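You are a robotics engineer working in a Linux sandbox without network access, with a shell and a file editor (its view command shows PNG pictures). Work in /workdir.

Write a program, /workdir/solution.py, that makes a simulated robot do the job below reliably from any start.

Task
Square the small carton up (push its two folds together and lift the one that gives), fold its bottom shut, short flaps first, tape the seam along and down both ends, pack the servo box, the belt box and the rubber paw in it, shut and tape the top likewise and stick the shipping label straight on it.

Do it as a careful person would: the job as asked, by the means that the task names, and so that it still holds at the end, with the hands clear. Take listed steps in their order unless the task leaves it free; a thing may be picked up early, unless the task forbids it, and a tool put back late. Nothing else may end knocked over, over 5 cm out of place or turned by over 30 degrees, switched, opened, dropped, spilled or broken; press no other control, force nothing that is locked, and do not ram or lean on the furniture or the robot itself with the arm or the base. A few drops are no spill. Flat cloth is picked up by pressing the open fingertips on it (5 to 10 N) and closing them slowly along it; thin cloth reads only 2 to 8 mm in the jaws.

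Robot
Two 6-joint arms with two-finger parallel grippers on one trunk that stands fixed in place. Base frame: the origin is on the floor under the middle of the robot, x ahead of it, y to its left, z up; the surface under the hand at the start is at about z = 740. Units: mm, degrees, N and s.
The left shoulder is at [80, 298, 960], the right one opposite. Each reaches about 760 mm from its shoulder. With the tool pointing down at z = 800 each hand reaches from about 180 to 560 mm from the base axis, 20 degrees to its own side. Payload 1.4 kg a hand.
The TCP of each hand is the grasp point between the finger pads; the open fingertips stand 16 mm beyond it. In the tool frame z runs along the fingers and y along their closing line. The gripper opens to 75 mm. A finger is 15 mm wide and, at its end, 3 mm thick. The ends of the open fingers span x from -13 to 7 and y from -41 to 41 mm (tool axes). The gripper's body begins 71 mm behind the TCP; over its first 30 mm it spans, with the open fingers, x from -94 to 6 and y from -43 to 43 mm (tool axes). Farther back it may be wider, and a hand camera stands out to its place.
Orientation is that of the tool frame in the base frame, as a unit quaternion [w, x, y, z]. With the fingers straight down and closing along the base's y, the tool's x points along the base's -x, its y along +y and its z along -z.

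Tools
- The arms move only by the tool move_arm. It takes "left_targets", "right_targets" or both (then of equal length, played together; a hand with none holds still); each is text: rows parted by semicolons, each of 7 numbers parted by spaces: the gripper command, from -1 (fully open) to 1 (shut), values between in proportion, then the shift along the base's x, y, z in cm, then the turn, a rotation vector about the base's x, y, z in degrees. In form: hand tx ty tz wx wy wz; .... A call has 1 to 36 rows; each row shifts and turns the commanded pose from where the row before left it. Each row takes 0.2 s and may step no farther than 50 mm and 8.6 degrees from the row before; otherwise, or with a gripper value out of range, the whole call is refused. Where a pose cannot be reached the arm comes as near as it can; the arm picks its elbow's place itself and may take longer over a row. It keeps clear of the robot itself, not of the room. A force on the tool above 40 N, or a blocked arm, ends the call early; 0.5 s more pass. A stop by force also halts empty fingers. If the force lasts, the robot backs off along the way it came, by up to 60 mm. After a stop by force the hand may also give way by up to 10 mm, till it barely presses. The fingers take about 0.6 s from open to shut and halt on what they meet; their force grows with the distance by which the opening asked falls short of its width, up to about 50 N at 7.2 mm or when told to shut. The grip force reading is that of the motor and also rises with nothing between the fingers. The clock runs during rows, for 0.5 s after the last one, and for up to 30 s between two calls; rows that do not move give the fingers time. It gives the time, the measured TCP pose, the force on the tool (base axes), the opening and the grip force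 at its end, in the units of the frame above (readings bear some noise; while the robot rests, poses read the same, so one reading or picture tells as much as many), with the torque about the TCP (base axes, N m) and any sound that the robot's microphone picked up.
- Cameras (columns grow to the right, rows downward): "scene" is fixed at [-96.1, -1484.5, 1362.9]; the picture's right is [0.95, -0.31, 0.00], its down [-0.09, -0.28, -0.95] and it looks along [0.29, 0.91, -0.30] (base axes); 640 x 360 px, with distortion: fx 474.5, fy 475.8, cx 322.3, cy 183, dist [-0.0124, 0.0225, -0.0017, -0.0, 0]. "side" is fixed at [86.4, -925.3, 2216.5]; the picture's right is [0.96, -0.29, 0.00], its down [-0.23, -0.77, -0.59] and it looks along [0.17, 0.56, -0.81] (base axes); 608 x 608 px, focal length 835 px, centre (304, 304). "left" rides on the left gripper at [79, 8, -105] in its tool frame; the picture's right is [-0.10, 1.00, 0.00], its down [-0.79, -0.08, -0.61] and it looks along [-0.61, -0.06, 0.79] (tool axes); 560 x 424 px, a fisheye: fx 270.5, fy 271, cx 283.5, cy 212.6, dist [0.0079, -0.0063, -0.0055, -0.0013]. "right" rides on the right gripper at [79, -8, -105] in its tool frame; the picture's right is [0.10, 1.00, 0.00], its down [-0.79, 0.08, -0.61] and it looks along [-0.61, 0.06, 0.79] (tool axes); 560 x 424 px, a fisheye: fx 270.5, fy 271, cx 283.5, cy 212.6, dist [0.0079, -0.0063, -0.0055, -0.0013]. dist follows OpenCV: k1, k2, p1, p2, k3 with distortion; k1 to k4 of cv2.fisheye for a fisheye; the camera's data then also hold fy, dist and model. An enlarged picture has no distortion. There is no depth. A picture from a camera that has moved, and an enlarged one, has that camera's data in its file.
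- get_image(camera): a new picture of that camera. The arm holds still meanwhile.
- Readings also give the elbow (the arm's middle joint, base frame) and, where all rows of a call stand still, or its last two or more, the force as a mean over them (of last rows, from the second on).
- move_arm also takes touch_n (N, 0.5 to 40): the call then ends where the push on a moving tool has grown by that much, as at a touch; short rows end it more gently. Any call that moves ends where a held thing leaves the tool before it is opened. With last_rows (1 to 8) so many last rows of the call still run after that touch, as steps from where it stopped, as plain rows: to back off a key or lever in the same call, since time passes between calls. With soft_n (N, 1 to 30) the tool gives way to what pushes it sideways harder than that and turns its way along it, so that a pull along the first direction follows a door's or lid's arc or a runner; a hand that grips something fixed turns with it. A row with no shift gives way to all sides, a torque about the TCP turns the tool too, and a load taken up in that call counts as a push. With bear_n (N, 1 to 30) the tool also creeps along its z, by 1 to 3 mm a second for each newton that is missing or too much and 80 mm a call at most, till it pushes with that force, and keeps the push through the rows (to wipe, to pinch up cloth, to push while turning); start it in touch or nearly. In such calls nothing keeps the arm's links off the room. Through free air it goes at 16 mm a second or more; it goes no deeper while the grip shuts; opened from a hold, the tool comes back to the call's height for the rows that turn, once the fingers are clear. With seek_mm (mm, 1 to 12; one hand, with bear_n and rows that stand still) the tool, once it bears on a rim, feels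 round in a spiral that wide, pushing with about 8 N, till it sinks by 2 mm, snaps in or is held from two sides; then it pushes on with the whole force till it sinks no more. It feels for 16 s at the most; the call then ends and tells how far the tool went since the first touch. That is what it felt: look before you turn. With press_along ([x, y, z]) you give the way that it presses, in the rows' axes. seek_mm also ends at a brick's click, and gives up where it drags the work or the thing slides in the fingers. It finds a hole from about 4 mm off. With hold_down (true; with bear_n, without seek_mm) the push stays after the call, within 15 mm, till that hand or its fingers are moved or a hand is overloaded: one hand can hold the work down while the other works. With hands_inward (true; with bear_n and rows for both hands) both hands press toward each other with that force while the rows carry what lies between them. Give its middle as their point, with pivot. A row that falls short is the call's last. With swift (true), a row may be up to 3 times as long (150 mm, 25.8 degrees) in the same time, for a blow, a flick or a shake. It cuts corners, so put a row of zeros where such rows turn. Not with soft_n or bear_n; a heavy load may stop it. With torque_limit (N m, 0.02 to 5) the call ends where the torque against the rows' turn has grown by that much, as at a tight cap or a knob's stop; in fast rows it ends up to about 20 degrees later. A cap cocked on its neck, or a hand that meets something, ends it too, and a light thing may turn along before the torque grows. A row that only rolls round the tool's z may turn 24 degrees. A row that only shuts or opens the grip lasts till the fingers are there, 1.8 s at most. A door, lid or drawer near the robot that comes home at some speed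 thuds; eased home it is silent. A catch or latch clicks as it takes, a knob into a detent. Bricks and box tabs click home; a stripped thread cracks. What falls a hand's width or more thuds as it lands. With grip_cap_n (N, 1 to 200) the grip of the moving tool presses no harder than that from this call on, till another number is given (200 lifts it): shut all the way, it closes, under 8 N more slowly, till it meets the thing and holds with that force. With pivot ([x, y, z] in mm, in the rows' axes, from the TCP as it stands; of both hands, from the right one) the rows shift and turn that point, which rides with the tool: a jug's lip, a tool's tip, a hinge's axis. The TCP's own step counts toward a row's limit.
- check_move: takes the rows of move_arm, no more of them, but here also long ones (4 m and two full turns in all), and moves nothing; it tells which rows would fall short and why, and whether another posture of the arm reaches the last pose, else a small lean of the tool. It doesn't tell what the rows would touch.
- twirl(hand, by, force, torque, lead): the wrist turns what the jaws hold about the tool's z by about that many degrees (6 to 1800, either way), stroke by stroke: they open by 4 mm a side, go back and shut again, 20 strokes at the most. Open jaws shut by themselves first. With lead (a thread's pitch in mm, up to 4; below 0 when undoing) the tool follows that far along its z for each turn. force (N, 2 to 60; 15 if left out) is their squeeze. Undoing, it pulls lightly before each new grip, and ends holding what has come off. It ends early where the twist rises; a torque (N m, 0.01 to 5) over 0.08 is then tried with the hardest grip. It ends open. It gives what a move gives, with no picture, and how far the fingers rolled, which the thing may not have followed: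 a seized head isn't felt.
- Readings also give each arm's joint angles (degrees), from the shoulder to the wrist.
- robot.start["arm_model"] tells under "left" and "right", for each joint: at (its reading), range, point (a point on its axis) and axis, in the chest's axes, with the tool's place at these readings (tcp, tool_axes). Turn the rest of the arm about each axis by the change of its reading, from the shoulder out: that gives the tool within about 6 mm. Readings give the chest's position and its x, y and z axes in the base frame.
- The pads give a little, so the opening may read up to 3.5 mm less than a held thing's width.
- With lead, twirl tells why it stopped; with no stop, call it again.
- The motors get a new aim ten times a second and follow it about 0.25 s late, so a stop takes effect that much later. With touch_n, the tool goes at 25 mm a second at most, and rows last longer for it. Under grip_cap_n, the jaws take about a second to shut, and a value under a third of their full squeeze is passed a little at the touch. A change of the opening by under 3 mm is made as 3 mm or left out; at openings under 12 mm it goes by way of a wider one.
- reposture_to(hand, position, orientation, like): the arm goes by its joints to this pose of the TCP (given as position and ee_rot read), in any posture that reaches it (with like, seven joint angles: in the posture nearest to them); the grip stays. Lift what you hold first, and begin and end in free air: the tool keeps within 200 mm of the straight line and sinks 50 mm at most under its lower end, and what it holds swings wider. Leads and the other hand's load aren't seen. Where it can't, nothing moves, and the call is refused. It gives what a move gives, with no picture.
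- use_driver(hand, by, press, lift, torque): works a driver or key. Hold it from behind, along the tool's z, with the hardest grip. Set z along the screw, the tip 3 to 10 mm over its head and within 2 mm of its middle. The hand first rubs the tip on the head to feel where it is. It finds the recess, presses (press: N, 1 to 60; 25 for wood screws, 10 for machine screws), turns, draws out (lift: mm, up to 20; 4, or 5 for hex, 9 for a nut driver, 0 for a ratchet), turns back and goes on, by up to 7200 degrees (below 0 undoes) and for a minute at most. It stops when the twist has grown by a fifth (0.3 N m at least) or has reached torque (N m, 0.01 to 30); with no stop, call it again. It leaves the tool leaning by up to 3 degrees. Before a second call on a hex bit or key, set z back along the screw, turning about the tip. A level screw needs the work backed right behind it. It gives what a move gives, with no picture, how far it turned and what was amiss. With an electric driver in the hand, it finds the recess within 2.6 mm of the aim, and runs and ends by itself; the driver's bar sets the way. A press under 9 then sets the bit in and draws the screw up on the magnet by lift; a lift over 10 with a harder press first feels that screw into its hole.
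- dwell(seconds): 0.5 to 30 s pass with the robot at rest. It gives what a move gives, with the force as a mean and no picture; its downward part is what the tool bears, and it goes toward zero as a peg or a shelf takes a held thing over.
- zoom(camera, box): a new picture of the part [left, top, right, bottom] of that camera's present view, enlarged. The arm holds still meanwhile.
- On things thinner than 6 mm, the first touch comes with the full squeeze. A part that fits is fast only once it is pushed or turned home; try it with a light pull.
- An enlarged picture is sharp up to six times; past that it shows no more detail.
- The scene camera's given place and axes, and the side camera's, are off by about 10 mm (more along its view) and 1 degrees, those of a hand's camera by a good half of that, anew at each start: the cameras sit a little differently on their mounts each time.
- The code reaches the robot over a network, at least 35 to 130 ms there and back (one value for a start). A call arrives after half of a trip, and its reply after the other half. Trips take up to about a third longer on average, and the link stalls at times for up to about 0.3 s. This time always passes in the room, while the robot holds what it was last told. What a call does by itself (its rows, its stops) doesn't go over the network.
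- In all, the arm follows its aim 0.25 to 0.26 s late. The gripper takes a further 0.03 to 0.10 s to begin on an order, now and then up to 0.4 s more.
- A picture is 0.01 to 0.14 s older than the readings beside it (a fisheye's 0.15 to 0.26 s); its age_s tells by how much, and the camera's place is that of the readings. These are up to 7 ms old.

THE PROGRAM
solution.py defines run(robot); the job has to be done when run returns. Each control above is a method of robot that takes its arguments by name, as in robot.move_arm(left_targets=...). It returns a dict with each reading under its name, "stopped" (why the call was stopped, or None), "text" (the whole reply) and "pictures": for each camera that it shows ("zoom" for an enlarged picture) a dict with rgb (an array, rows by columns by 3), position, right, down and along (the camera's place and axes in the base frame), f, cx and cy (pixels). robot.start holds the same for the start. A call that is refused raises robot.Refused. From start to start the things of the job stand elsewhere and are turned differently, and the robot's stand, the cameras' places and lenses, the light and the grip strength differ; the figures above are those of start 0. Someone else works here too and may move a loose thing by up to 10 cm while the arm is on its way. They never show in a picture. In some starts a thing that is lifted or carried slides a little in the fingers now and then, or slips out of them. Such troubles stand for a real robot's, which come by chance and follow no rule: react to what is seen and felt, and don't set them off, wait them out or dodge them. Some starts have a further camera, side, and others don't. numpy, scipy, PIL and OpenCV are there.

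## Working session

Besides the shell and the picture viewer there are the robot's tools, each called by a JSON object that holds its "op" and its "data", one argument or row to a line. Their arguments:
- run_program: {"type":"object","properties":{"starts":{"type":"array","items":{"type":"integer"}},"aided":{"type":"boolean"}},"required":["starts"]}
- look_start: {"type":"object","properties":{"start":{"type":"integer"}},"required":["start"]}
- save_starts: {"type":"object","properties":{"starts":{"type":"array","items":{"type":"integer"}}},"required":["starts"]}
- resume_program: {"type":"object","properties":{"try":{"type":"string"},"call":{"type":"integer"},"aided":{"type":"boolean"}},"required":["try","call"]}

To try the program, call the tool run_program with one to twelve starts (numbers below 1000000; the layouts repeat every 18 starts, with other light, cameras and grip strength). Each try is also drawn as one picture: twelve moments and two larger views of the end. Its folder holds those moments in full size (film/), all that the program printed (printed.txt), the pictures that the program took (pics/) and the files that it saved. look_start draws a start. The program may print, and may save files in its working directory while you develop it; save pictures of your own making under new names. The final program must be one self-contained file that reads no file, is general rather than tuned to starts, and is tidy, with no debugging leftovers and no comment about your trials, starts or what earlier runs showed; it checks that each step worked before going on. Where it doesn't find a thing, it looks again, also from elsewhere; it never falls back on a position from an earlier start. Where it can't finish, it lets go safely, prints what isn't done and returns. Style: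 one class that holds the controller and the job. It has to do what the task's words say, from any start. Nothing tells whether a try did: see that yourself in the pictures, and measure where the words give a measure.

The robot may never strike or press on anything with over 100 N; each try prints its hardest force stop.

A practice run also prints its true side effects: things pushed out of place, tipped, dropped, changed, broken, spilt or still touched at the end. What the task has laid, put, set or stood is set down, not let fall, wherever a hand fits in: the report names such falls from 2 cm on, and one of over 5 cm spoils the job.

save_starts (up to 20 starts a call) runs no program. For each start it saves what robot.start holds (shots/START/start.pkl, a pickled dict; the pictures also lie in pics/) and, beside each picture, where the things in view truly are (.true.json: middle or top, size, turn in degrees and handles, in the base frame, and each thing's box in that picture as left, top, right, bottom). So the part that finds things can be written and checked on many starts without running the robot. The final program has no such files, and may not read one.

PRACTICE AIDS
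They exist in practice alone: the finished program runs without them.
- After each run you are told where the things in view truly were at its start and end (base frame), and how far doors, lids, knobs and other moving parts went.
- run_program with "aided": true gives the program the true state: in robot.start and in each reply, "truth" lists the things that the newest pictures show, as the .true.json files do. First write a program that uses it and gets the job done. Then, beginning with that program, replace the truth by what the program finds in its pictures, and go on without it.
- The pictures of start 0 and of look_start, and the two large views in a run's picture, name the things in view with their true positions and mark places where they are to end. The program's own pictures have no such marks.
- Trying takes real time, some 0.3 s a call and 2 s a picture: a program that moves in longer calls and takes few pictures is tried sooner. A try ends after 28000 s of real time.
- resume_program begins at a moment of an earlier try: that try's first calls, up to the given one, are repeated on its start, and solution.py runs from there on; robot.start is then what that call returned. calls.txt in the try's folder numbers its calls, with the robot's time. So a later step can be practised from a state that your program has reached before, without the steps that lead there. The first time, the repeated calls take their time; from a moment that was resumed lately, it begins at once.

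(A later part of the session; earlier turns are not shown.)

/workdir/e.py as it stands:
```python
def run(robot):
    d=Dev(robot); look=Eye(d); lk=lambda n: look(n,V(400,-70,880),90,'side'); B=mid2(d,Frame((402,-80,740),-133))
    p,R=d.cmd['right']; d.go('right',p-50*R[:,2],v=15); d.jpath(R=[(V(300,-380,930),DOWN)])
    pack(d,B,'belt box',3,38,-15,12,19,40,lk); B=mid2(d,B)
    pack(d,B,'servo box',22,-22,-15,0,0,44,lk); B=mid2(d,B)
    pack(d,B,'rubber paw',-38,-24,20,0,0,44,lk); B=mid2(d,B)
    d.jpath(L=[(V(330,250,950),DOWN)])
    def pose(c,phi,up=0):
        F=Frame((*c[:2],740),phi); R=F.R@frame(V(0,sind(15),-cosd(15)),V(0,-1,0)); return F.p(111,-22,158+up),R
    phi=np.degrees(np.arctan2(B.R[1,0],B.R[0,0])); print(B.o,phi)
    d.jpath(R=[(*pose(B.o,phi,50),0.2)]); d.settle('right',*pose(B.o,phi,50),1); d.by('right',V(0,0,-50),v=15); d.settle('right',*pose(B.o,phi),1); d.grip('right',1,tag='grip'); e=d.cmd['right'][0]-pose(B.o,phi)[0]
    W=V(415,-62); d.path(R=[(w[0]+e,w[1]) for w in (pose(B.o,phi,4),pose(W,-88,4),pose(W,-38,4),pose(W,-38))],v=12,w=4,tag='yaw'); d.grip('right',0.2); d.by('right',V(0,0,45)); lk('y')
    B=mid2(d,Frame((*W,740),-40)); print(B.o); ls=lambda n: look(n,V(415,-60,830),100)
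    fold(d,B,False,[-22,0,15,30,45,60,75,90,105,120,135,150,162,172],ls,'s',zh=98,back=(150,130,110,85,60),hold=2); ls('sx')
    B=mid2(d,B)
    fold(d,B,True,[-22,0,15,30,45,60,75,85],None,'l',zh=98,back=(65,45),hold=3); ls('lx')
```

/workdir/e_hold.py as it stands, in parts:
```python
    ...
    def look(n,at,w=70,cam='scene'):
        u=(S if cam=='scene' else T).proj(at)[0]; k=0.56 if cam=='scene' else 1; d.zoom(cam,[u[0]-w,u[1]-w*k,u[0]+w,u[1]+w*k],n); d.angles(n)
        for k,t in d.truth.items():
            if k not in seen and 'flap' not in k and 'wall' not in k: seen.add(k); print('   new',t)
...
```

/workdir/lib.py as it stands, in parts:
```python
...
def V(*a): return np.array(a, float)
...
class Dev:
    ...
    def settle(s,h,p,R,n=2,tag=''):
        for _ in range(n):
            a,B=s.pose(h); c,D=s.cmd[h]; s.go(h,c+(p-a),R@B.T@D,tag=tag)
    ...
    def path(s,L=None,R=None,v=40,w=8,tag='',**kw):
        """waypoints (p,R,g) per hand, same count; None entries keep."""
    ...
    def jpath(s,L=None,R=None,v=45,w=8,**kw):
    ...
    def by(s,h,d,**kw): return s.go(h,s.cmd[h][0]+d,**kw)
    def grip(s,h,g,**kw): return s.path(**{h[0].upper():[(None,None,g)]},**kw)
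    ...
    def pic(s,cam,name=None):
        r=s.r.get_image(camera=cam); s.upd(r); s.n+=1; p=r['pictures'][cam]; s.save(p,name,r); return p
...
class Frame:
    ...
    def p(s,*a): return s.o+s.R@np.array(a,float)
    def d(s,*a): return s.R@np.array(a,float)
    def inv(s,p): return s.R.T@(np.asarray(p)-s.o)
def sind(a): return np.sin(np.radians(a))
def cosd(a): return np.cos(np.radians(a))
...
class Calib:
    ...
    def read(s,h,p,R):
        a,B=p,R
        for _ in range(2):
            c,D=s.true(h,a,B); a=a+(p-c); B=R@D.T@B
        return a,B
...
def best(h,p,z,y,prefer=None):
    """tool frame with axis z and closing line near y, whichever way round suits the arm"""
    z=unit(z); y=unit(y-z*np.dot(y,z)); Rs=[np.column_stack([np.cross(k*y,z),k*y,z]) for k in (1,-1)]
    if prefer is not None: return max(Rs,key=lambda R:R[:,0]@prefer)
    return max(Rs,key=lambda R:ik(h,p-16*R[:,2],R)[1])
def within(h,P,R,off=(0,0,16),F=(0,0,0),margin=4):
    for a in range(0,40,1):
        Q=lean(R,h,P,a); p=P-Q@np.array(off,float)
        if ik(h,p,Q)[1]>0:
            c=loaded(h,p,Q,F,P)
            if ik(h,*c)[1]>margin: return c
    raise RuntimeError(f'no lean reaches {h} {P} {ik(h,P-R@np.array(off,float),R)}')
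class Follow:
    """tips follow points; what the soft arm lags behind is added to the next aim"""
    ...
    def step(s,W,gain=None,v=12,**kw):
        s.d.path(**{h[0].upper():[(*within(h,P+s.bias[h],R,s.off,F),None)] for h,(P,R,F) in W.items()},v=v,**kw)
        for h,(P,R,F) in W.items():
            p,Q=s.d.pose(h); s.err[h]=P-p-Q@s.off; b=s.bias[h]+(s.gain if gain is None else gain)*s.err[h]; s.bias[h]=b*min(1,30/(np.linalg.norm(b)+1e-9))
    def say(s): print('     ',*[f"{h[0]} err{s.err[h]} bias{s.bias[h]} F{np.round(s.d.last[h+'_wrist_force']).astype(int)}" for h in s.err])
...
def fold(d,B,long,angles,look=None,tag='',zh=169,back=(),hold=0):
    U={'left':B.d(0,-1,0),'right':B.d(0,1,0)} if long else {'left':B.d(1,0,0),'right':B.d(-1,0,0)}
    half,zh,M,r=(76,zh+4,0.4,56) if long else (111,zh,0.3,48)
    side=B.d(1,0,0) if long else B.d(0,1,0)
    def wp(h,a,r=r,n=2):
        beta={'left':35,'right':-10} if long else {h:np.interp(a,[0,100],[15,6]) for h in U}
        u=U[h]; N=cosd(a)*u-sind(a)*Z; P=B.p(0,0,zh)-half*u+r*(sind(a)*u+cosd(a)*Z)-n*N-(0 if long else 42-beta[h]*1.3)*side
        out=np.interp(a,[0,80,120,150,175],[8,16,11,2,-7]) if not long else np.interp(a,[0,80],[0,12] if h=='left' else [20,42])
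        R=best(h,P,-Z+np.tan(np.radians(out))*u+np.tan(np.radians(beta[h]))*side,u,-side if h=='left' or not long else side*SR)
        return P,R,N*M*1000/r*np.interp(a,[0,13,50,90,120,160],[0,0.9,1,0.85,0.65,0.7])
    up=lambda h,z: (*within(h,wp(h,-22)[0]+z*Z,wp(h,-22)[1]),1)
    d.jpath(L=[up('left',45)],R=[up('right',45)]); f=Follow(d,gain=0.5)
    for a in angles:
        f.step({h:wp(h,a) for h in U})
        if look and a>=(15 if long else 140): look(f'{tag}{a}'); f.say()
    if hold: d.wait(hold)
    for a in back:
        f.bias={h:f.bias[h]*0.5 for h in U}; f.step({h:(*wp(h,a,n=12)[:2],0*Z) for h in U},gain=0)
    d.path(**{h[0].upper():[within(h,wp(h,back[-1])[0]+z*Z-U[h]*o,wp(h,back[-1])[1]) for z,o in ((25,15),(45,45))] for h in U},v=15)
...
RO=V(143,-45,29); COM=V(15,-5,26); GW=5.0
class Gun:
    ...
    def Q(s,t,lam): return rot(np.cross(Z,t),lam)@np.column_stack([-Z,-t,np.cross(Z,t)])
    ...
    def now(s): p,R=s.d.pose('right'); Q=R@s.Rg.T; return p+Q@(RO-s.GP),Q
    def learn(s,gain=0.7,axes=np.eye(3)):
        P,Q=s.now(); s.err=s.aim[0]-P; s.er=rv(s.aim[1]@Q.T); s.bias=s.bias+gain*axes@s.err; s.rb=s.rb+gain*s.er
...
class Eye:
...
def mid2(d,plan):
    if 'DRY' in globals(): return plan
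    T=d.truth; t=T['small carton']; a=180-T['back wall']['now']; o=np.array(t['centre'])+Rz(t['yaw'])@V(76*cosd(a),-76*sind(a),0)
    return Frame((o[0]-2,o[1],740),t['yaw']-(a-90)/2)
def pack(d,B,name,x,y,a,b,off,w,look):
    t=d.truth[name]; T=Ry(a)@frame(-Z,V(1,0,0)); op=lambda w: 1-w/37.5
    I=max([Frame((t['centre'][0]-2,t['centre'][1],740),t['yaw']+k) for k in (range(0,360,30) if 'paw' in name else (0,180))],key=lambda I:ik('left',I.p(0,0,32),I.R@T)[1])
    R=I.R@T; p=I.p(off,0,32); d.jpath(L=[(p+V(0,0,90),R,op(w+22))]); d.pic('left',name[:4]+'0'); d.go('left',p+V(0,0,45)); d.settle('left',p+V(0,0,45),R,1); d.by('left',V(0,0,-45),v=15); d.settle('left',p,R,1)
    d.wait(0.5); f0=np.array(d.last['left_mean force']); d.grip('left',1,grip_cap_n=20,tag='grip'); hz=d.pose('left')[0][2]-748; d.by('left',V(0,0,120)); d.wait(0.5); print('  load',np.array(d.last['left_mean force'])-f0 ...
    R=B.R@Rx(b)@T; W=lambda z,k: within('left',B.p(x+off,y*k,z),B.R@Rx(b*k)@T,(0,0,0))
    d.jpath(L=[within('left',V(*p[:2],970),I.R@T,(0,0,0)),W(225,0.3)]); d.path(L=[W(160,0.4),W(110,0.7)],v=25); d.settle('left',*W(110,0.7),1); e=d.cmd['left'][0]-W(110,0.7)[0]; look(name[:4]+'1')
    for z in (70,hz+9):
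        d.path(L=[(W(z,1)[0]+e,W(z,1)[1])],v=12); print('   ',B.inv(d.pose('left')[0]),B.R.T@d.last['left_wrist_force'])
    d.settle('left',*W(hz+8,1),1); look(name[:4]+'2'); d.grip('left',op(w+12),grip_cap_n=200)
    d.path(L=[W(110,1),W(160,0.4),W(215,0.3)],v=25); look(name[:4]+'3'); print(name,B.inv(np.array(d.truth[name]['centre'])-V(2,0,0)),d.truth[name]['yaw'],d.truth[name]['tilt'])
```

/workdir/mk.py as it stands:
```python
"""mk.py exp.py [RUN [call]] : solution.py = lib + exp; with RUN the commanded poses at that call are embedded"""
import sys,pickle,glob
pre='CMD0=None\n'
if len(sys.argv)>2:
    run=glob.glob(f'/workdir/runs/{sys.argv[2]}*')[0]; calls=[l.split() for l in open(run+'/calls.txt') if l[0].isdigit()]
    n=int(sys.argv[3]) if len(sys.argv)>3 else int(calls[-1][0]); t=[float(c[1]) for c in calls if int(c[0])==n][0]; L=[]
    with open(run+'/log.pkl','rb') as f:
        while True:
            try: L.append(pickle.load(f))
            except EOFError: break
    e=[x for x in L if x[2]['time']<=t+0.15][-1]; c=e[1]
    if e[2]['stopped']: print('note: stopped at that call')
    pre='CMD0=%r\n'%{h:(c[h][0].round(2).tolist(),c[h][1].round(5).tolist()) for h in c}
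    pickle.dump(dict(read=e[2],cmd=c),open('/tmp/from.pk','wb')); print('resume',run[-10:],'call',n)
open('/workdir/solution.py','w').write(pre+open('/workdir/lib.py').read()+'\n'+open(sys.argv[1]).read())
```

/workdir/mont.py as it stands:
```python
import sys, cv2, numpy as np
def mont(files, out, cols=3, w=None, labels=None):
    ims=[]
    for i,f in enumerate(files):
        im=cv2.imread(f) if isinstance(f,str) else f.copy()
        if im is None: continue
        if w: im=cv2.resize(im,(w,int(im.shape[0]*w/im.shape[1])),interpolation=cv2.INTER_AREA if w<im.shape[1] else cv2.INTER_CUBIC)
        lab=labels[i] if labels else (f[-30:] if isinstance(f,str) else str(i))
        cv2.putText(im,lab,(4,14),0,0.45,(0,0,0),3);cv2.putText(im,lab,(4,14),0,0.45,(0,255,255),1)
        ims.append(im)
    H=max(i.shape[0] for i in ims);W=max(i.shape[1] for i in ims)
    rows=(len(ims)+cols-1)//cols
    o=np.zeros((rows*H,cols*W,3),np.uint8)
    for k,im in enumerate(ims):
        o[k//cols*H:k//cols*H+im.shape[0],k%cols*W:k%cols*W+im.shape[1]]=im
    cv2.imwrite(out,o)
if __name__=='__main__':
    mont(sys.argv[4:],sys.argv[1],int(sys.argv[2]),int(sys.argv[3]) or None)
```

View /workdir/v/a.png

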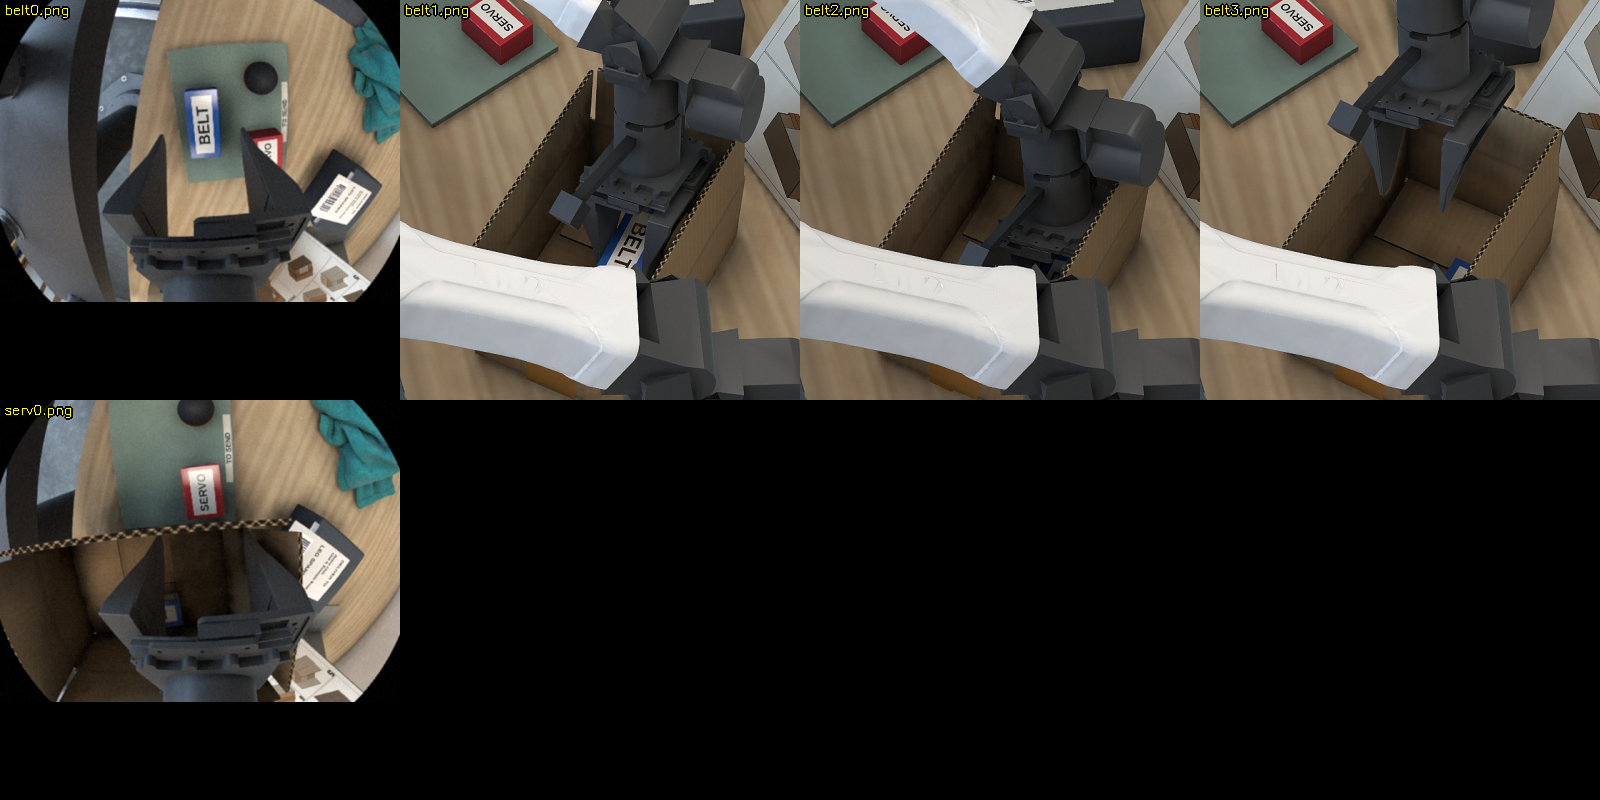

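View /workdir/v/b.png

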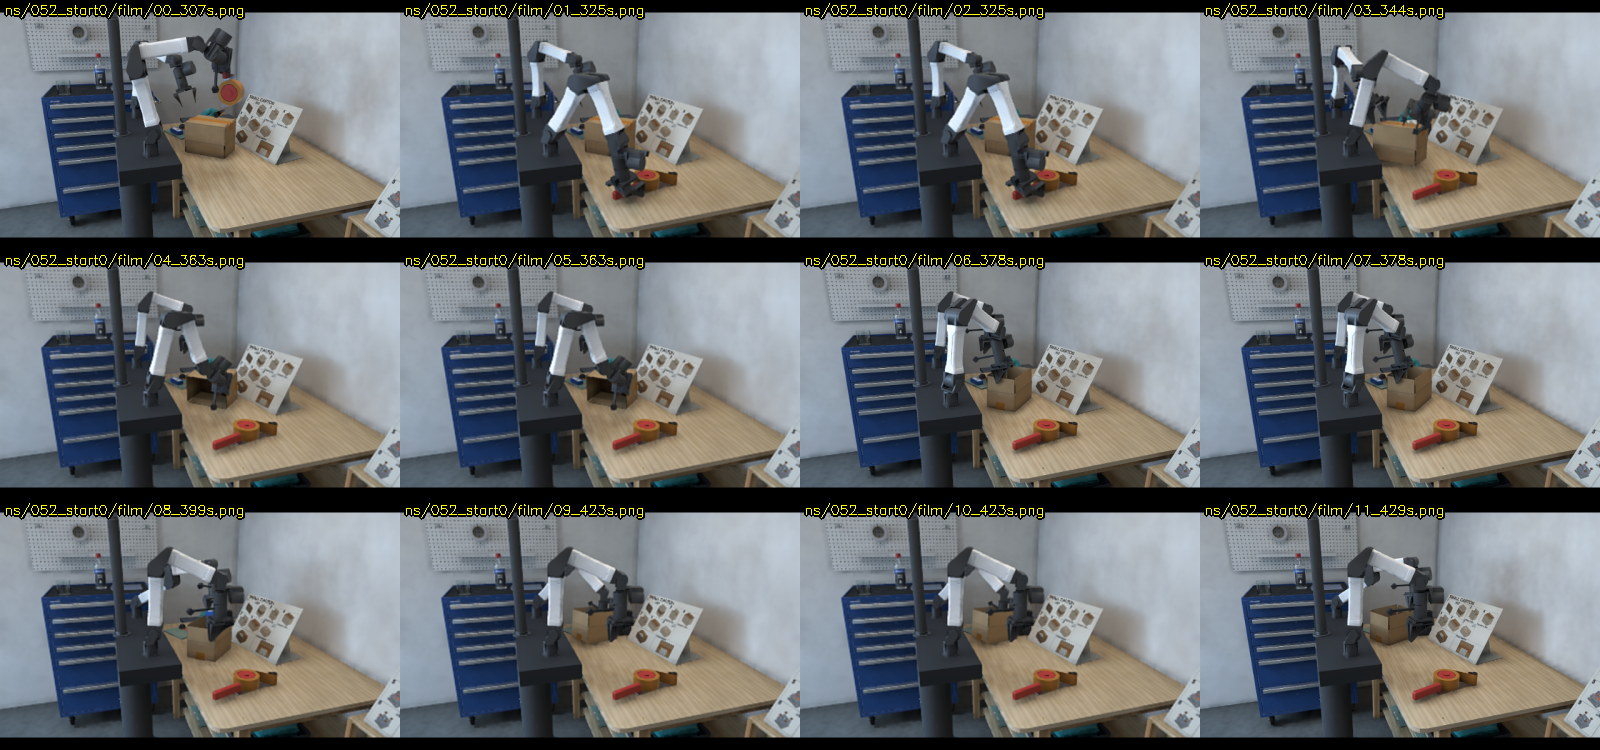

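```bash
cd /workdir; python3 - <<'E'
s=open('lib.py').read()
s=s.replace("d.jpath(L=[(p+V(0,0,90),R,op(w+22))]); d.pic","d.jpath(L=[(*within('left',V(*p[:2],970),R,(0,0,0)),op(w+22)),(p+V(0,0,90),R)]); d.pic")
s=s.replace("W(160,0.4),W(215,0.3)],v=25)","W(160,0.4),W(222,0.3)],v=25)")
open('lib.py','w').write(s)
s=open('e.py').read()
s=s.replace("3,38,-15,12","3,34,-15,12").replace("22,-22,","22,-26,").replace("-38,-24,","-38,-26,").replace("V(300,-380,930)","V(330,-420,930)")
open('e.py','w').write(s)
E
python3 mk.py e.py 051 239 && python3 dry.py 0 051_start0/r2.pkl
```

```text
resume 051_start0 call 239
dry ok, t=125
```

{"op": "resume_program", "data": {
  "try": "051_start0",
  "call": 239,
  "aided": true
}}

```text
start 0: the program ran to its end; ended at 534 s after 117 calls; force stops 0; side effects: none; picture: runs/053_start0/film.png
truly, at the start (base frame, mm): small carton middle [419.0, -71.0, 742.0], turned -84.0 degrees; servo box middle [389.0, 236.0, 764.0], turned 114.0 degrees; small carton inside top [377.0, -75.0, 818.0], turned -84.0 degrees; belt box middle [294.0, 255.0, 761.0], turned 109.0 degrees; rubber paw middle [350.0, 333.0, 764.0], turned -69.0 degrees; shipping label middle [541.0, 209.0, 815.0], turned -98.0 degrees; order board middle [335.0, 271.0, 744.0], turned 111.0 degrees; small carton left bottom flap middle [334.0, -45.0, 748.0], turned to 0.0 degrees (shut 90.0, open 0.0); small carton front bottom flap middle [333.0, -80.0, 742.0], turned to 0.0 degrees (shut 90.0, open 0.0); small carton left wall middle [416.0, -36.0, 748.0], turned to 2.0 degrees (shut 90.0, open 0.0); small carton back bottom flap middle [348.0, -229.0, 751.0], turned to 0.0 degrees (shut 90.0, open 0.0); label feeder middle [567.0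, 205.0, 777.0], turned -98.0 degrees; small carton right bottom flap middle [356.0, -264.0, 744.0], turned to -0.0 degrees (shut 90.0, open 0.0); small carton back wall middle [434.0, -221.0, 751.0], turned to 178.0 degrees (shut 90.0, open 0.0); small carton left top flap middle [498.0, -28.0, 748.0], turned to 0.0 degrees (shut 90.0, open 0.0); small carton front top flap middle [505.0, -63.0, 742.0], turned to 0.0 degrees (shut 90.0, open 0.0)
truly, at the end (base frame, mm): small carton middle [459.0, -16.0, 790.0], turned -43.0 degrees; servo box middle [407.0, -102.0, 762.0], turned -43.0 degrees; belt box middle [441.0, -51.0, 759.0], turned -41.0 degrees; rubber paw middle [359.0, -59.0, 764.0], turned -11.0 degrees; shipping label middle [541.0, 209.0, 815.0], turned -98.0 degrees; small carton front top flap middle [441.0, -36.0, 865.0], turned to 45.0 degrees (shut 90.0, open 0.0); small carton back top flap middle [377.0, -114.0, 866.0], turned to 42.6 degrees (shut 90.0, open 0.0); small carton left top flap middle [328.0, 2.0, 872.0], turned to 0.2 degrees (shut 90.0, open 0.0); small carton right top flap middle [491.0, -151.0, 872.0], turned to 0.2 degrees (shut 90.0, open 0.0); small carton back wall middle [359.0, -133.0, 790.0], turned to 92.6 degrees (shut 90.0, open 0.0); small carton left wall middle [328.0, 2.0, 790.0], turned to 87.4 degrees (shut 90.0, open 0.0); small carton front bottom flap middle [433.0, -44.0, 742.0], turned to 90.1 degrees (shut 90.0, open 0.0); small carton right wall middle [491.0, -151.0, 790.0], turned to 87.4 degrees (shut 90.0, open 0.0); small carton back bottom flap middle [385.0, -105.0, 742.0], turned to 90.0 degrees (shut 90.0, open 0.0); small carton left bottom flap middle [357.0, -23.0, 745.0], turned to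 89.8 degrees (shut 90.0, open 0.0); carton leaflet middle [704.0, -104.0, 873.0], turned -78.0 degrees
truly, parts that move: small carton left bottom flap turns from 90 (shut) to 0 (open) degrees: 0 at the start, 0 to 90 on the way, 89.8 at the end; small carton front bottom flap turns from 90 (shut) to 0 (open) degrees: 0 at the start, 0 to 90.2 on the way, 90.1 at the end; small carton left wall turns from 90 (shut) to 0 (open) degrees: 2 at the start, 2 to 87.4 on the way, 87.4 at the end; small carton back bottom flap turns from 90 (shut) to 0 (open) degrees: 0 at the start, 0 to 90.3 on the way, 90 at the end; small carton right bottom flap turns from 90 (shut) to 0 (open) degrees: -0 at the start, -0 to 95.1 on the way, 89.8 at the end; small carton back wall turns from 90 (shut) to 0 (open) degrees: 178 at the start, 92.5 to 178 on the way, 92.6 at the end; small carton left top flap turns from 90 (shut) to 0 (open) degrees: 0 at the start, -1.4 to 2.5 on the way, 0.2 at the end; small carton front top flap turns from 90 (shut) to 0 (open) degrees: 0 at the start, 0 to 80.9 on the way, 45 at the end
alls L/R/B 87.4 87.4 92.6 | b LRFB 90.0 90.0 90.2 90.3 | t LRFB -1.4 -0.6 3.7 1.2 | [466.0, -141.0, 790.0] -137.0 90 call 43
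serv3 walls L/R/B 87.4 87.4 92.6 | b LRFB 90.0 89.9 90.2 90.3 | t LRFB -1.4 -0.6 3.7 1.1 | [465.0, -135.0, 790.0] -136.0 90 call 46
servo box [ 24.3 -26.2  22. ] -134.0 5
grip t=450.4 | l p[346.1 331.9 770.4] e[ 0.5 -3.7  9.8] er[ 1.2 -0.5  0.4] F[0.9 0.5 2.1] w41.4
  load [-0.6  0.3 -2.6] 41.4 22.35961229820873
rubb1 walls L/R/B 87.4 87.4 92.6 | b LRFB 89.9 89.9 90.2 90.2 | t LRFB -1.4 -0.6 3.7 1.1 | [465.0, -135.0, 790.0] -136.0 90 call 60
    [-37.2 -30.9  55.9] [-0.   5.  -0.9]
    [-38.5 -26.7  31.2] [-0.2 -3.2  0.2]
rubb2 walls L/R/B 87.4 87.4 92.6 | b LRFB 89.9 89.9 90.2 90.2 | t LRFB -1.4 -0.6 3.7 1.1 | [465.0, -135.0, 790.0] -136.0 90 call 64
rubb3 walls L/R/B 87.4 87.4 92.6 | b LRFB 89.9 89.9 90.2 90.2 | t LRFB -1.4 -0.6 3.7 0.5 | [465.0, -130.0, 790.0] -135.0 90 call 67
rubber paw [-46.1 -27.   24. ] -103.0 0
[406.9 -78.8 740. ] -133.7
grip t=475.6 | r p[ 314.2 -144.4  897.4] e[-3.  -0.7  9.3] er[-0.5 -0.5  0.2] F[-0.8  0.1  1.7] w2.6
yaw t=481.8 | r p[ 486.2 -148.1  894.9] e[-5.7 -0.5  6.8] er[ 0.4 -0.6 -0.8] F[-0.3 -0.1  0.4] w2.6
y walls L/R/B 87.4 87.4 92.6 | b LRFB 89.9 89.9 90.2 90.2 | t LRFB -1.4 1.0 3.7 0.5 | [465.0, -4.0, 790.0] -41.0 90 call 77
   new {'name': 'carton leaflet', 'centre': [704.0, -104.0, 873.0], 'size': [420.0, 193.0, 265.0], 'yaw': -78.0, 'tilt': 0, 'foot_top_z': [740.0, 1005.0]}
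[415.8 -63.6 740. ]
s150 walls L/R/B 87.4 87.4 92.5 | b LRFB 89.8 89.8 90.2 90.1 | t LRFB 2.5 2.5 3.8 0.5 | [469.0, -5.0, 790.0] -41.0 90 call 91
      l err[ 43.  -40.8 -48.1] bias[ 17.1 -17.2 -17.7] F[-8  9 27] r err[-56.7  21.6 -54.5] bias[-20.8   8.8 -19.8] F[ 5 -6 22]
s162 walls L/R/B 87.4 87.4 92.5 | b LRFB 89.8 89.8 90.2 90.1 | t LRFB 2.5 2.5 3.8 0.5 | [469.0, -5.0, 790.0] -41.0 90 call 93
      l err[ 42.3 -38.4 -51.9] bias[ 16.8 -15.9 -19.1] F[-7  8 24] r err[-59.8  22.3 -47.5] bias[-21.8   8.6 -18.7] F[ 6 -5 27]
s172 walls L/R/B 87.4 87.4 92.5 | b LRFB 89.8 89.8 90.2 90.1 | t LRFB 2.4 2.5 3.8 0.5 | [469.0, -5.0, 790.0] -41.0 90 call 95
      l err[ 39.5 -34.7 -54.8] bias[ 16.1 -14.7 -20.6] F[-6  7 24] r err[-56.6  19.3 -52.1] bias[-21.6   7.9 -19.3] F[ 6 -5 16]
sx walls L/R/B 87.4 87.4 92.6 | b LRFB 89.8 89.8 90.1 90.1 | t LRFB 1.4 1.4 3.9 0.5 | [460.0, -17.0, 790.0] -44.0 90 call 103
lx walls L/R/B 87.4 87.4 92.6 | b LRFB 89.8 89.8 90.1 90.0 | t LRFB 0.2 0.2 45.0 42.6 | [459.0, -16.0, 790.0] -43.0 90 call 117
```

```bash
cd /workdir; grep -h walls runs/050_start0/printed.txt runs/047_start0/printed.txt | cut -c1-130; head -12 runs/053_start0/printed.txt | cut -c1-170; python3 mont.py v/a.png 4 400 runs/053_start0/{serv2,rubb1,rubb2,rubb3,y,s150,sx,lx}.png
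```

```text
a2 walls L/R/B 87.5 87.5 92.5 | b LRFB 93.0 98.3 90.4 90.3 | t LRFB 0.0 -0.1 6.9 -0.3 | [355.0, -125.0, 864.0] -41.0 90 call 19
b1 walls L/R/B 87.5 87.5 92.5 | b LRFB 93.0 98.3 90.4 90.5 | t LRFB 0.0 -0.1 7.0 -0.3 | [355.0, -125.0, 863.0] -41.0 90 call 36
b2 walls L/R/B 87.4 87.4 92.6 | b LRFB 93.0 98.3 90.4 90.5 | t LRFB 0.0 -0.1 7.0 0.2 | [354.0, -125.0, 863.0] -41.0 90 call 51
b3 walls L/R/B 87.4 87.4 92.6 | b LRFB 93.0 98.3 90.4 90.5 | t LRFB 0.0 -0.1 7.0 0.2 | [354.0, -125.0, 863.0] -41.0 90 call 61
b4 walls L/R/B 87.4 87.4 92.6 | b LRFB 93.0 98.3 90.3 90.5 | t LRFB 0.0 -0.1 7.0 0.2 | [354.0, -125.0, 863.0] -41.0 90 call 65
b6 walls L/R/B 87.4 87.4 92.6 | b LRFB 93.0 98.3 90.3 90.5 | t LRFB 0.0 -0.1 7.0 0.8 | [355.0, -122.0, 864.0] -41.0 90 call 72
a0 walls L/R/B 85.4 85.4 94.6 | b LRFB -0.9 -0.9 0.5 0.6 | t LRFB 0.0 ? 5.0 0.5 | [359.0, -110.0, 864.0] -46.0 90 call 7
sx walls L/R/B 88.3 88.3 91.7 | b LRFB 93.2 98.5 -1.5 -1.4 | t LRFB 0.0 -0.1 6.3 0.5 | [355.0, -118.0, 864.0] -45.0 90 call 30
lx walls L/R/B 87.4 87.4 92.6 | b LRFB 93.1 98.4 46.0 44.0 | t LRFB 0.0 -0.1 6.6 -0.3 | [356.0, -124.0, 864.0] -41.0 90 call 44
grip t=392.6 | l p[284.4 273.4 770.5] e[-0.9 -3.3  8.8] er[-1.6 -0.5  0.9] F[-0.1  1.5 -0.6] w39.2
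  load [-0.4 -0.2 -2.1] 39.2 22.45099730838365
belt1 walls L/R/B 87.4 87.4 92.6 | b LRFB 90.0 95.0 90.2 90.3 | t LRFB -1.4 -0.6 5.1 1.3 | [459.0, -133.0, 790.0] -134.0 90 call 18
   new {'name': 'red tape gun', 'centre': [395.0, -494.0, 769.0], 'size': [307.0, 125.0, 58.0], 'yaw': 17.0, 'tilt': 0, 'foot_top_z': [740.0, 798.0], 'handles': [[311.0, 
   new {'name': 'label feeder', 'centre': [567.0, 205.0, 777.0], 'size': [120.0, 118.0, 75.0], 'yaw': -98.0, 'tilt': 0, 'foot_top_z': [740.0, 815.0]}
    [23.2 32.9 75.8] [ 0.7  3.9 -1.2]
    [23.8 35.5 45.3] [ 0.3 -0.3  1. ]
belt2 walls L/R/B 87.4 87.4 92.6 | b LRFB 90.0 93.6 90.2 90.3 | t LRFB -1.4 -0.6 5.2 1.2 | [461.0, -135.0, 790.0] -135.0 90 call 22
belt3 walls L/R/B 87.4 87.4 92.6 | b LRFB 90.0 90.0 90.2 90.3 | t LRFB -1.4 -0.6 5.0 1.2 | [466.0, -140.0, 790.0] -137.0 90 call 25
   new {'name': 'small carton inside', 'top': [413.0, -84.0, 748.0], 'size': [208.0, 138.0], 'yaw': -137.0}
belt box [ 7.7 46.6 19. ] -136.0 3
grip t=422.0 | l p[386.8 237.2 770.3] e[ 1.4 -2.6 12.4] er[-1.3 -1.1  0.6] F[-0.9  0.5  0. ] w43.7
```

View /workdir/v/a.png

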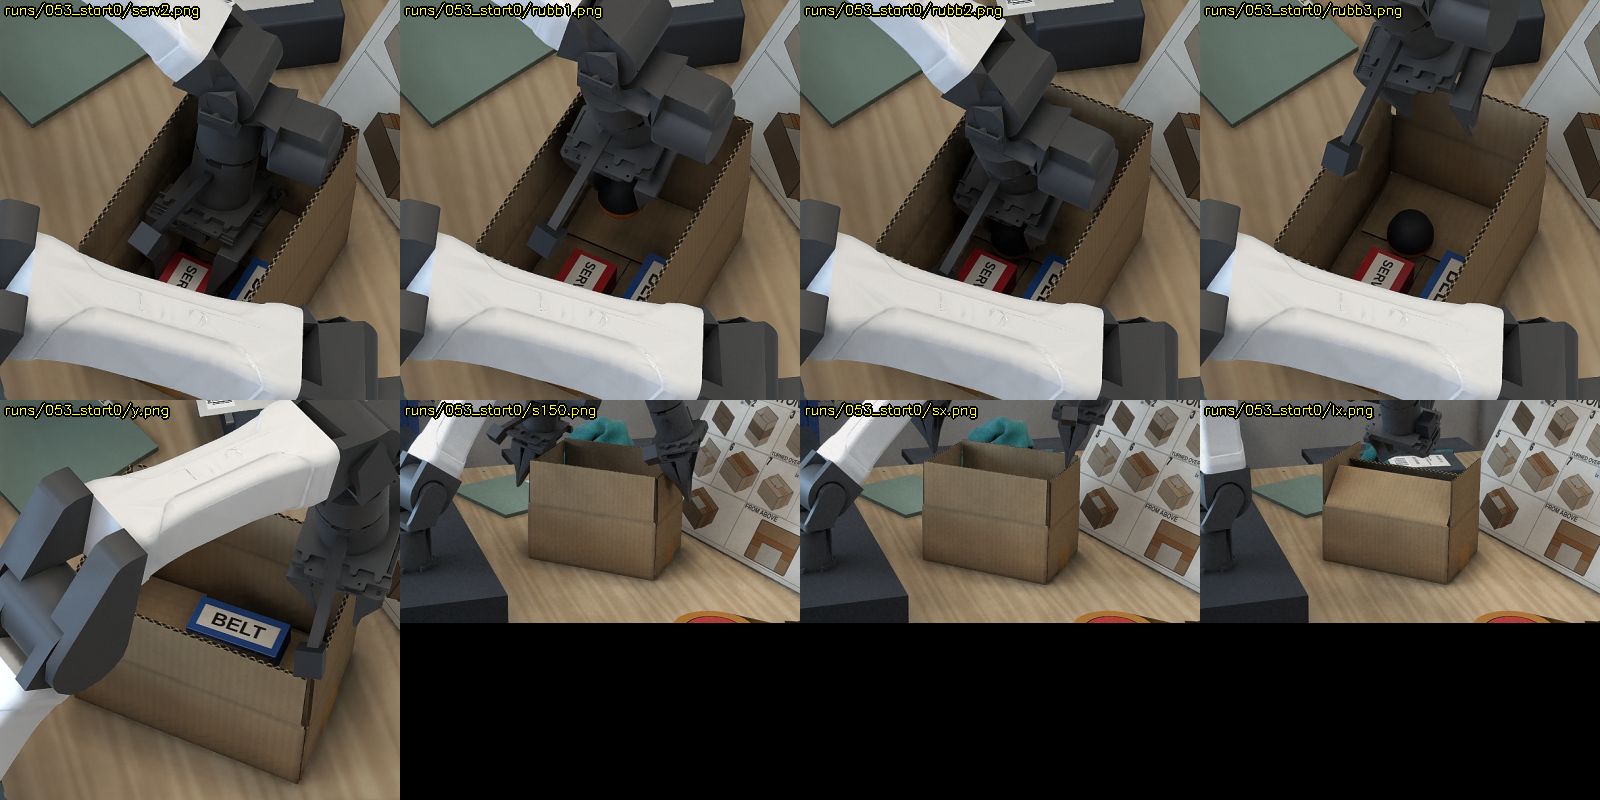

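```bash
cd /workdir; cp e.py e_pack.py
cat >> lib.py <<'E'
def spread(d,B,zh):
    U={'left':B.d(0,-1,0),'right':B.d(0,1,0)}; side=B.d(1,0,0)
    def wp(h,a,F,up=0):
        u=U[h]; N=cosd(a)*u-sind(a)*Z; P=B.p(0,0,zh+4+up)-76*u+56*(sind(a)*u+cosd(a)*Z)+5*N
        R=best(h,P,-Z+np.tan(np.radians(0 if h=='left' else 18))*u+np.tan(np.radians({'left':35,'right':-10}[h]))*side,u,-side)
        return P,R,-N*F
    up=lambda h,a: (*within(h,*wp(h,a,0,45)[:2]),1)
    d.jpath(L=[up('left',22)],R=[up('right',22)]); f=Follow(d,gain=0.5)
    for a,F in ((22,0),(5,0),(-8,4),(-16,6),(-22,6)): f.step({h:wp(h,a,F) for h in U}); f.say()
    f.step({h:wp(h,8,0) for h in U},gain=0); d.path(L=[up('left',8)],R=[up('right',8)],v=15)
def tape(d,B,H,G,look):
    g=Gun(d,x=-42); R=G.R@g.Rg
    RL=best('left',B.p(-60,0,H+55),B.d(0.7,0,-1),B.d(0,1,0),B.d(-1,0,0))
    d.jpath(R=[(G.p(*g.GP+V(-10,0,150)),R,-0.6)],L=[(*within('left',B.p(-40,0,H+80),RL),-1)]); d.go('right',G.p(*g.GP+V(-10,0,45))); d.go('right',G.p(*g.GP),v=10); d.settle('right',G.p(*g.GP),R,1)
    d.grip('right',1,tag='grip')
    d.path(R=[g.wp(G.p(*RO+V(0,0,z)),G.R,w=w) for z,w in ((5,1),(130,1))],v=15)
    f=Follow(d,gain=0.4)
    for z,N,gg in ((47,0,-1),(30,6,-1),(15,10,-0.6),(5,13,0),(1,15,0.2)):
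        d.g['left']=gg; f.step({'left':(B.p(-40,0,H+z),RL,-N*Z)})
    look('t0',B.p(0,0,H)); B=mid2(d,B); t=B.d(-1,0,0)
    d.jpath(R=[g.wp(B.p(170,-130,H+60),g.Q(t,0)),g.wp(B.p(150,0,H-25),g.Q(t,0))],v=30,w=5); d.pic('right','g3')
    def go(x,z,lam,F=0,a=0,v=10,gain=0.5,drag=0):
        z+=H-175; n=B.d(cosd(a),0,sind(a)); d.path(R=[g.wp(B.p(x,0,z),g.Q(t,lam),-F*n+drag*B.d(-sind(a),0,cosd(a)))],v=v,w=4); g.learn(gain,np.eye(3)-np.outer(n,n)*(F>0))
        print(f'  {x:.0f} {z:.0f} {lam} F{F}',np.round(B.inv(g.now()[0])).astype(int),d.last.get('heard') or '')
    go(145,145,-5,gain=0.7); go(135,145,-5); go(130,145,-5,gain=0.3); b0=g.bias.copy()
    for F in (3,5,6,7):
        go(120,145,-5,F,v=5)
        if d.last.get('heard'): break
    go(118,158,-5,F+1,v=5,drag=2); go(118,167,-5,F+1,v=5,drag=2); go(118,170,-5,2,v=5,gain=0); g.bias=b0.copy(); go(114,187,-5,v=5,gain=0,drag=1); go(96,187,-5,v=5,gain=0.3,a=90,drag=1)
    go(94,182,-5,9,90,v=5,drag=1); go(75,182,-5,9,90,v=5,drag=2); look('t1',B.p(113,0,H-25),40); d.pic('left','g4l')
    R2=best('left',B.p(-60,55,H+55),B.d(0.45,-0.8,-1),B.d(0,1,0),B.d(-1,0,0))
    d.path(L=[within('left',B.p(-45,0,H+20),RL),(*within('left',B.p(-60,55,H+25),R2),1)],v=15); f.bias['left']*=0
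    for z,N in ((10,0),(1,8),(1,14)): f.step({'left':(B.p(-60,55,H+z),R2,-N*Z)})
    for x,lam in ((50,8),(22,20),(-8,32),(-40,42),(-70,50),(-90,52),(-100,52)): go(x,182,lam,9,90,v=8,drag=2)
    g.bias=b0.copy(); go(-104,186,52,v=5,gain=0); go(-130,186,52,v=5,gain=0.3,a=90,drag=1); go(-132,160,52,v=5,a=180,drag=1,gain=0.3); go(-128,158,52,v=5,a=180,drag=1,gain=0.3)
    for F in (3,5,6,7):
        go(-122,157,52,F,180,v=5,drag=1)
        if d.last.get('heard'): break
    go(-122,142,52,F+1,180,v=5,drag=2); go(-122,122,52,F+1,180,v=5,drag=2); look('t3',B.p(-90,0,H),55)
    for lam in (47,42,37,32,27,22):
        go(-122,122,lam,3,180,v=5)
        if 'snap' in str(d.last.get('heard')): break
    go(-150,130,lam); go(-160,220,lam)
    d.path(L=[within('left',B.p(-60,65,H+25),R2),within('left',B.p(-60,120,H+65),R2)],v=15)
    d.jpath(R=[g.wp(B.p(100,-150,H+85),g.Q(t,0))],v=30,w=5)
    d.jpath(R=[g.wp(G.p(*RO+V(0,0,130)),G.R)],v=30,w=5); d.path(R=[g.wp(G.p(*RO+V(0,0,25)),G.R)],v=15); g.learn(0.8); d.path(R=[g.wp(G.p(*RO+V(0,0,4)),G.R),g.wp(G.p(*RO),G.R,w=0)],v=5)
    d.grip('right',-1); d.by('right',V(-30,0,120)); look('t6',B.p(0,0,H),70)
E
cat > e.py <<'E'
def run(robot):
    d=Dev(robot); look=Eye(d); ls=lambda n: look(n,V(415,-60,830),100); B=mid2(d,Frame((415,-63,740),-40))
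    spread(d,B,96); ls('sp'); B=mid2(d,B)
    fold(d,B,False,[-22,0,15,30,45,60,75,90,105,120,135,150,162,172],ls,'s',zh=96,back=(150,130,110,85,60),hold=2); ls('sx')
    if 'DRY' not in globals() and d.truth['left top flap']['now']<88: return
    B=mid2(d,B)
    fold(d,B,True,[-32,-10,0,15,30,45,60,75,85],None,'l',zh=96,back=(65,45),hold=3); ls('lx')
    tape(d,mid2(d,B),102,Frame((393,-494,740),17),look)
E
sed -i "s/up=lambda h,z: (\*within(h,wp(h,-22)\[0\]+z\*Z,wp(h,-22)\[1\]),1)/up=lambda h,z: (*within(h,wp(h,angles[0])[0]+z*Z,wp(h,angles[0])[1]),1)/" lib.py
grep -n zoom runs/053_start0/calls.txt | tail -8 | head -3; python3 mk.py e.py 053 316 && python3 dry.py 0 053_start0/y.pkl -g
```

```text
303:303 463.1 s zoom
306:306 467.1 s zoom
316:316 483.9 s zoom
resume 053_start0 call 316
dry ok, t=170
call: armgap lowL lowR marginL marginR beam
0: 56 182 181 22 22 65 | 1: 55 155 151 55 34 65 | 2: 70 157 154 61 40 65 | 3: 98 159 148 61 36 65 | 4: 144 153 146 60 34 65 | 5: 132 151 148 59 33 65 | 6: 28 154 152 59 33 65 | 7: 41 176 176 52 31 65 | 8: 69 182 182 16 9 65 | 9: 149 142 142 16 13 65 | 10: 133 144 144 16 22 65 | 11: 101 149 140 16 17 65 | 12: 110 143 134 17 13 65 | 13: 121 129 126 17 11 65 | 14: 125 115 117 18 11 65 | 15: 124 103 108 19 12 65 | 16: 113 93 98 20 16 65 | 17: 100 85 89 20 21 65 | 18: 84 78 80 20 26 65 | 19: 62 70 70 20 33 65 | 20: 47 64 64 20 38 65 | 21: 33 60 60 19 43 65 | 22: 23 58 58 17 46 65 | 23: 22 61 59 19 38 65 | 24: 38 76 69 19 31 65 | 25: 65 90 84 20 24 65 | 26: 81 108 103 20 18 65 | 27: 100 127 123 20 17 65 | 28: 115 143 140 18 5 65 | 29: 119 173 174 27 7 65 | 30: 168 151 147 56 37 65 | 31: 130 156 151 61 43 65 | 32: 111 161 157 61 43 65 | 33: 53 151 159 60 45 65 | 34: 62 141 149 58 56 65 | 35: 70 131 132 57 52 65 | 36: 66 118 116 58 48 65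 | 37: 62 107 101 59 46 65 | 38: 55 100 96 61 46 65 | 39: 48 111 106 61 48 65 | 40: 63 155 150 61 55 65 | 41: 86 165 160 54 52 65 | 42: 100 182 155 54 6 65 | 43: 318 182 50 59 6 65 | 44: 318 182 5 59 4 65 | 45: 318 182 5 59 4 65 | 46: 318 182 6 59 4 65 | 47: 317 182 17 59 4 65 | 48: 316 151 155 61 4 65 | 49: 317 105 155 66 4 65 | 50: 328 83 155 64 4 65 | 51: 333 70 155 61 4 65 | 52: 335 59 155 61 4 65 | 53: 285 59 160 61 7 65 | 54: 187 59 182 61 23 65 | 55: 192 59 182 61 37 65 | 56: 183 59 182 61 38 65 | 57: 177 59 182 61 39 65 | 58: 153 59 179 61 37 65 | 59: 130 59 177 61 38 65 | 60: 111 59 178 61 40 65 | 61: 97 59 178 61 43 65 | 62: 90 59 182 61 45 65 | 63: 89 59 182 61 48 65 | 64: 91 59 182 61 50 65 | 65: 114 59 182 61 51 65 | 66: 106 59 182 61 49 65 | 67: 103 59 182 61 49 65 | 68: 101 59 175 61 49 65 | 69: 86 69 175 43 49 65 | 70: 129 119 175 44 49 65 | 71: 132 79 175 45 49 65 | 72: 138 68 175 44 49 65 | 73: 93 68 169 44 39 65 | 74: 60 68 160 44 30 65 | 75: 53 68 152 44 25 65 | 76: 52 68 147 44 24 65 | 77: 59 68 144 44 18 65 | 78: 91 68 145 44 19 56 | 79: 106 68 148 44 24 50 | 80: 88 68 153 44 26 50 | 81: 75 68 182 44 29 65 | 82: 76 68 166 44 29 49 | 83: 83 68 168 44 32 51 | 84: 87 68 172 44 34 55 | 85: 98 68 178 44 35 63 | 86: 107 68 182 44 35 65 | 87: 108 68 182 44 34 65 | 88: 94 68 164 44 31 65 | 89: 86 68 144 44 24 57 | 90: 86 68 146 44 23 60 | 91: 96 68 158 44 28 65 | 92: 91 68 161 44 30 65 | 93: 86 68 165 44 30 65 | 94: 81 68 168 44 30 65 | 95: 78 68 171 44 30 65 | 96: 82 68 174 44 30 65 | 97: 71 68 182 44 34 65 | 98: 75 81 182 23 48 65 | 99: 118 174 182 23 27 65 | 100: 328 174 175 23 28 65 | 101: 494 174 136 23 8 65 | 102: 495 174 29 23 8 65 | 103: 495 174 -9 23 5 65 | 104: 495 174 -10 23 5 65 | 105: 495 174 19 23 6 65
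```

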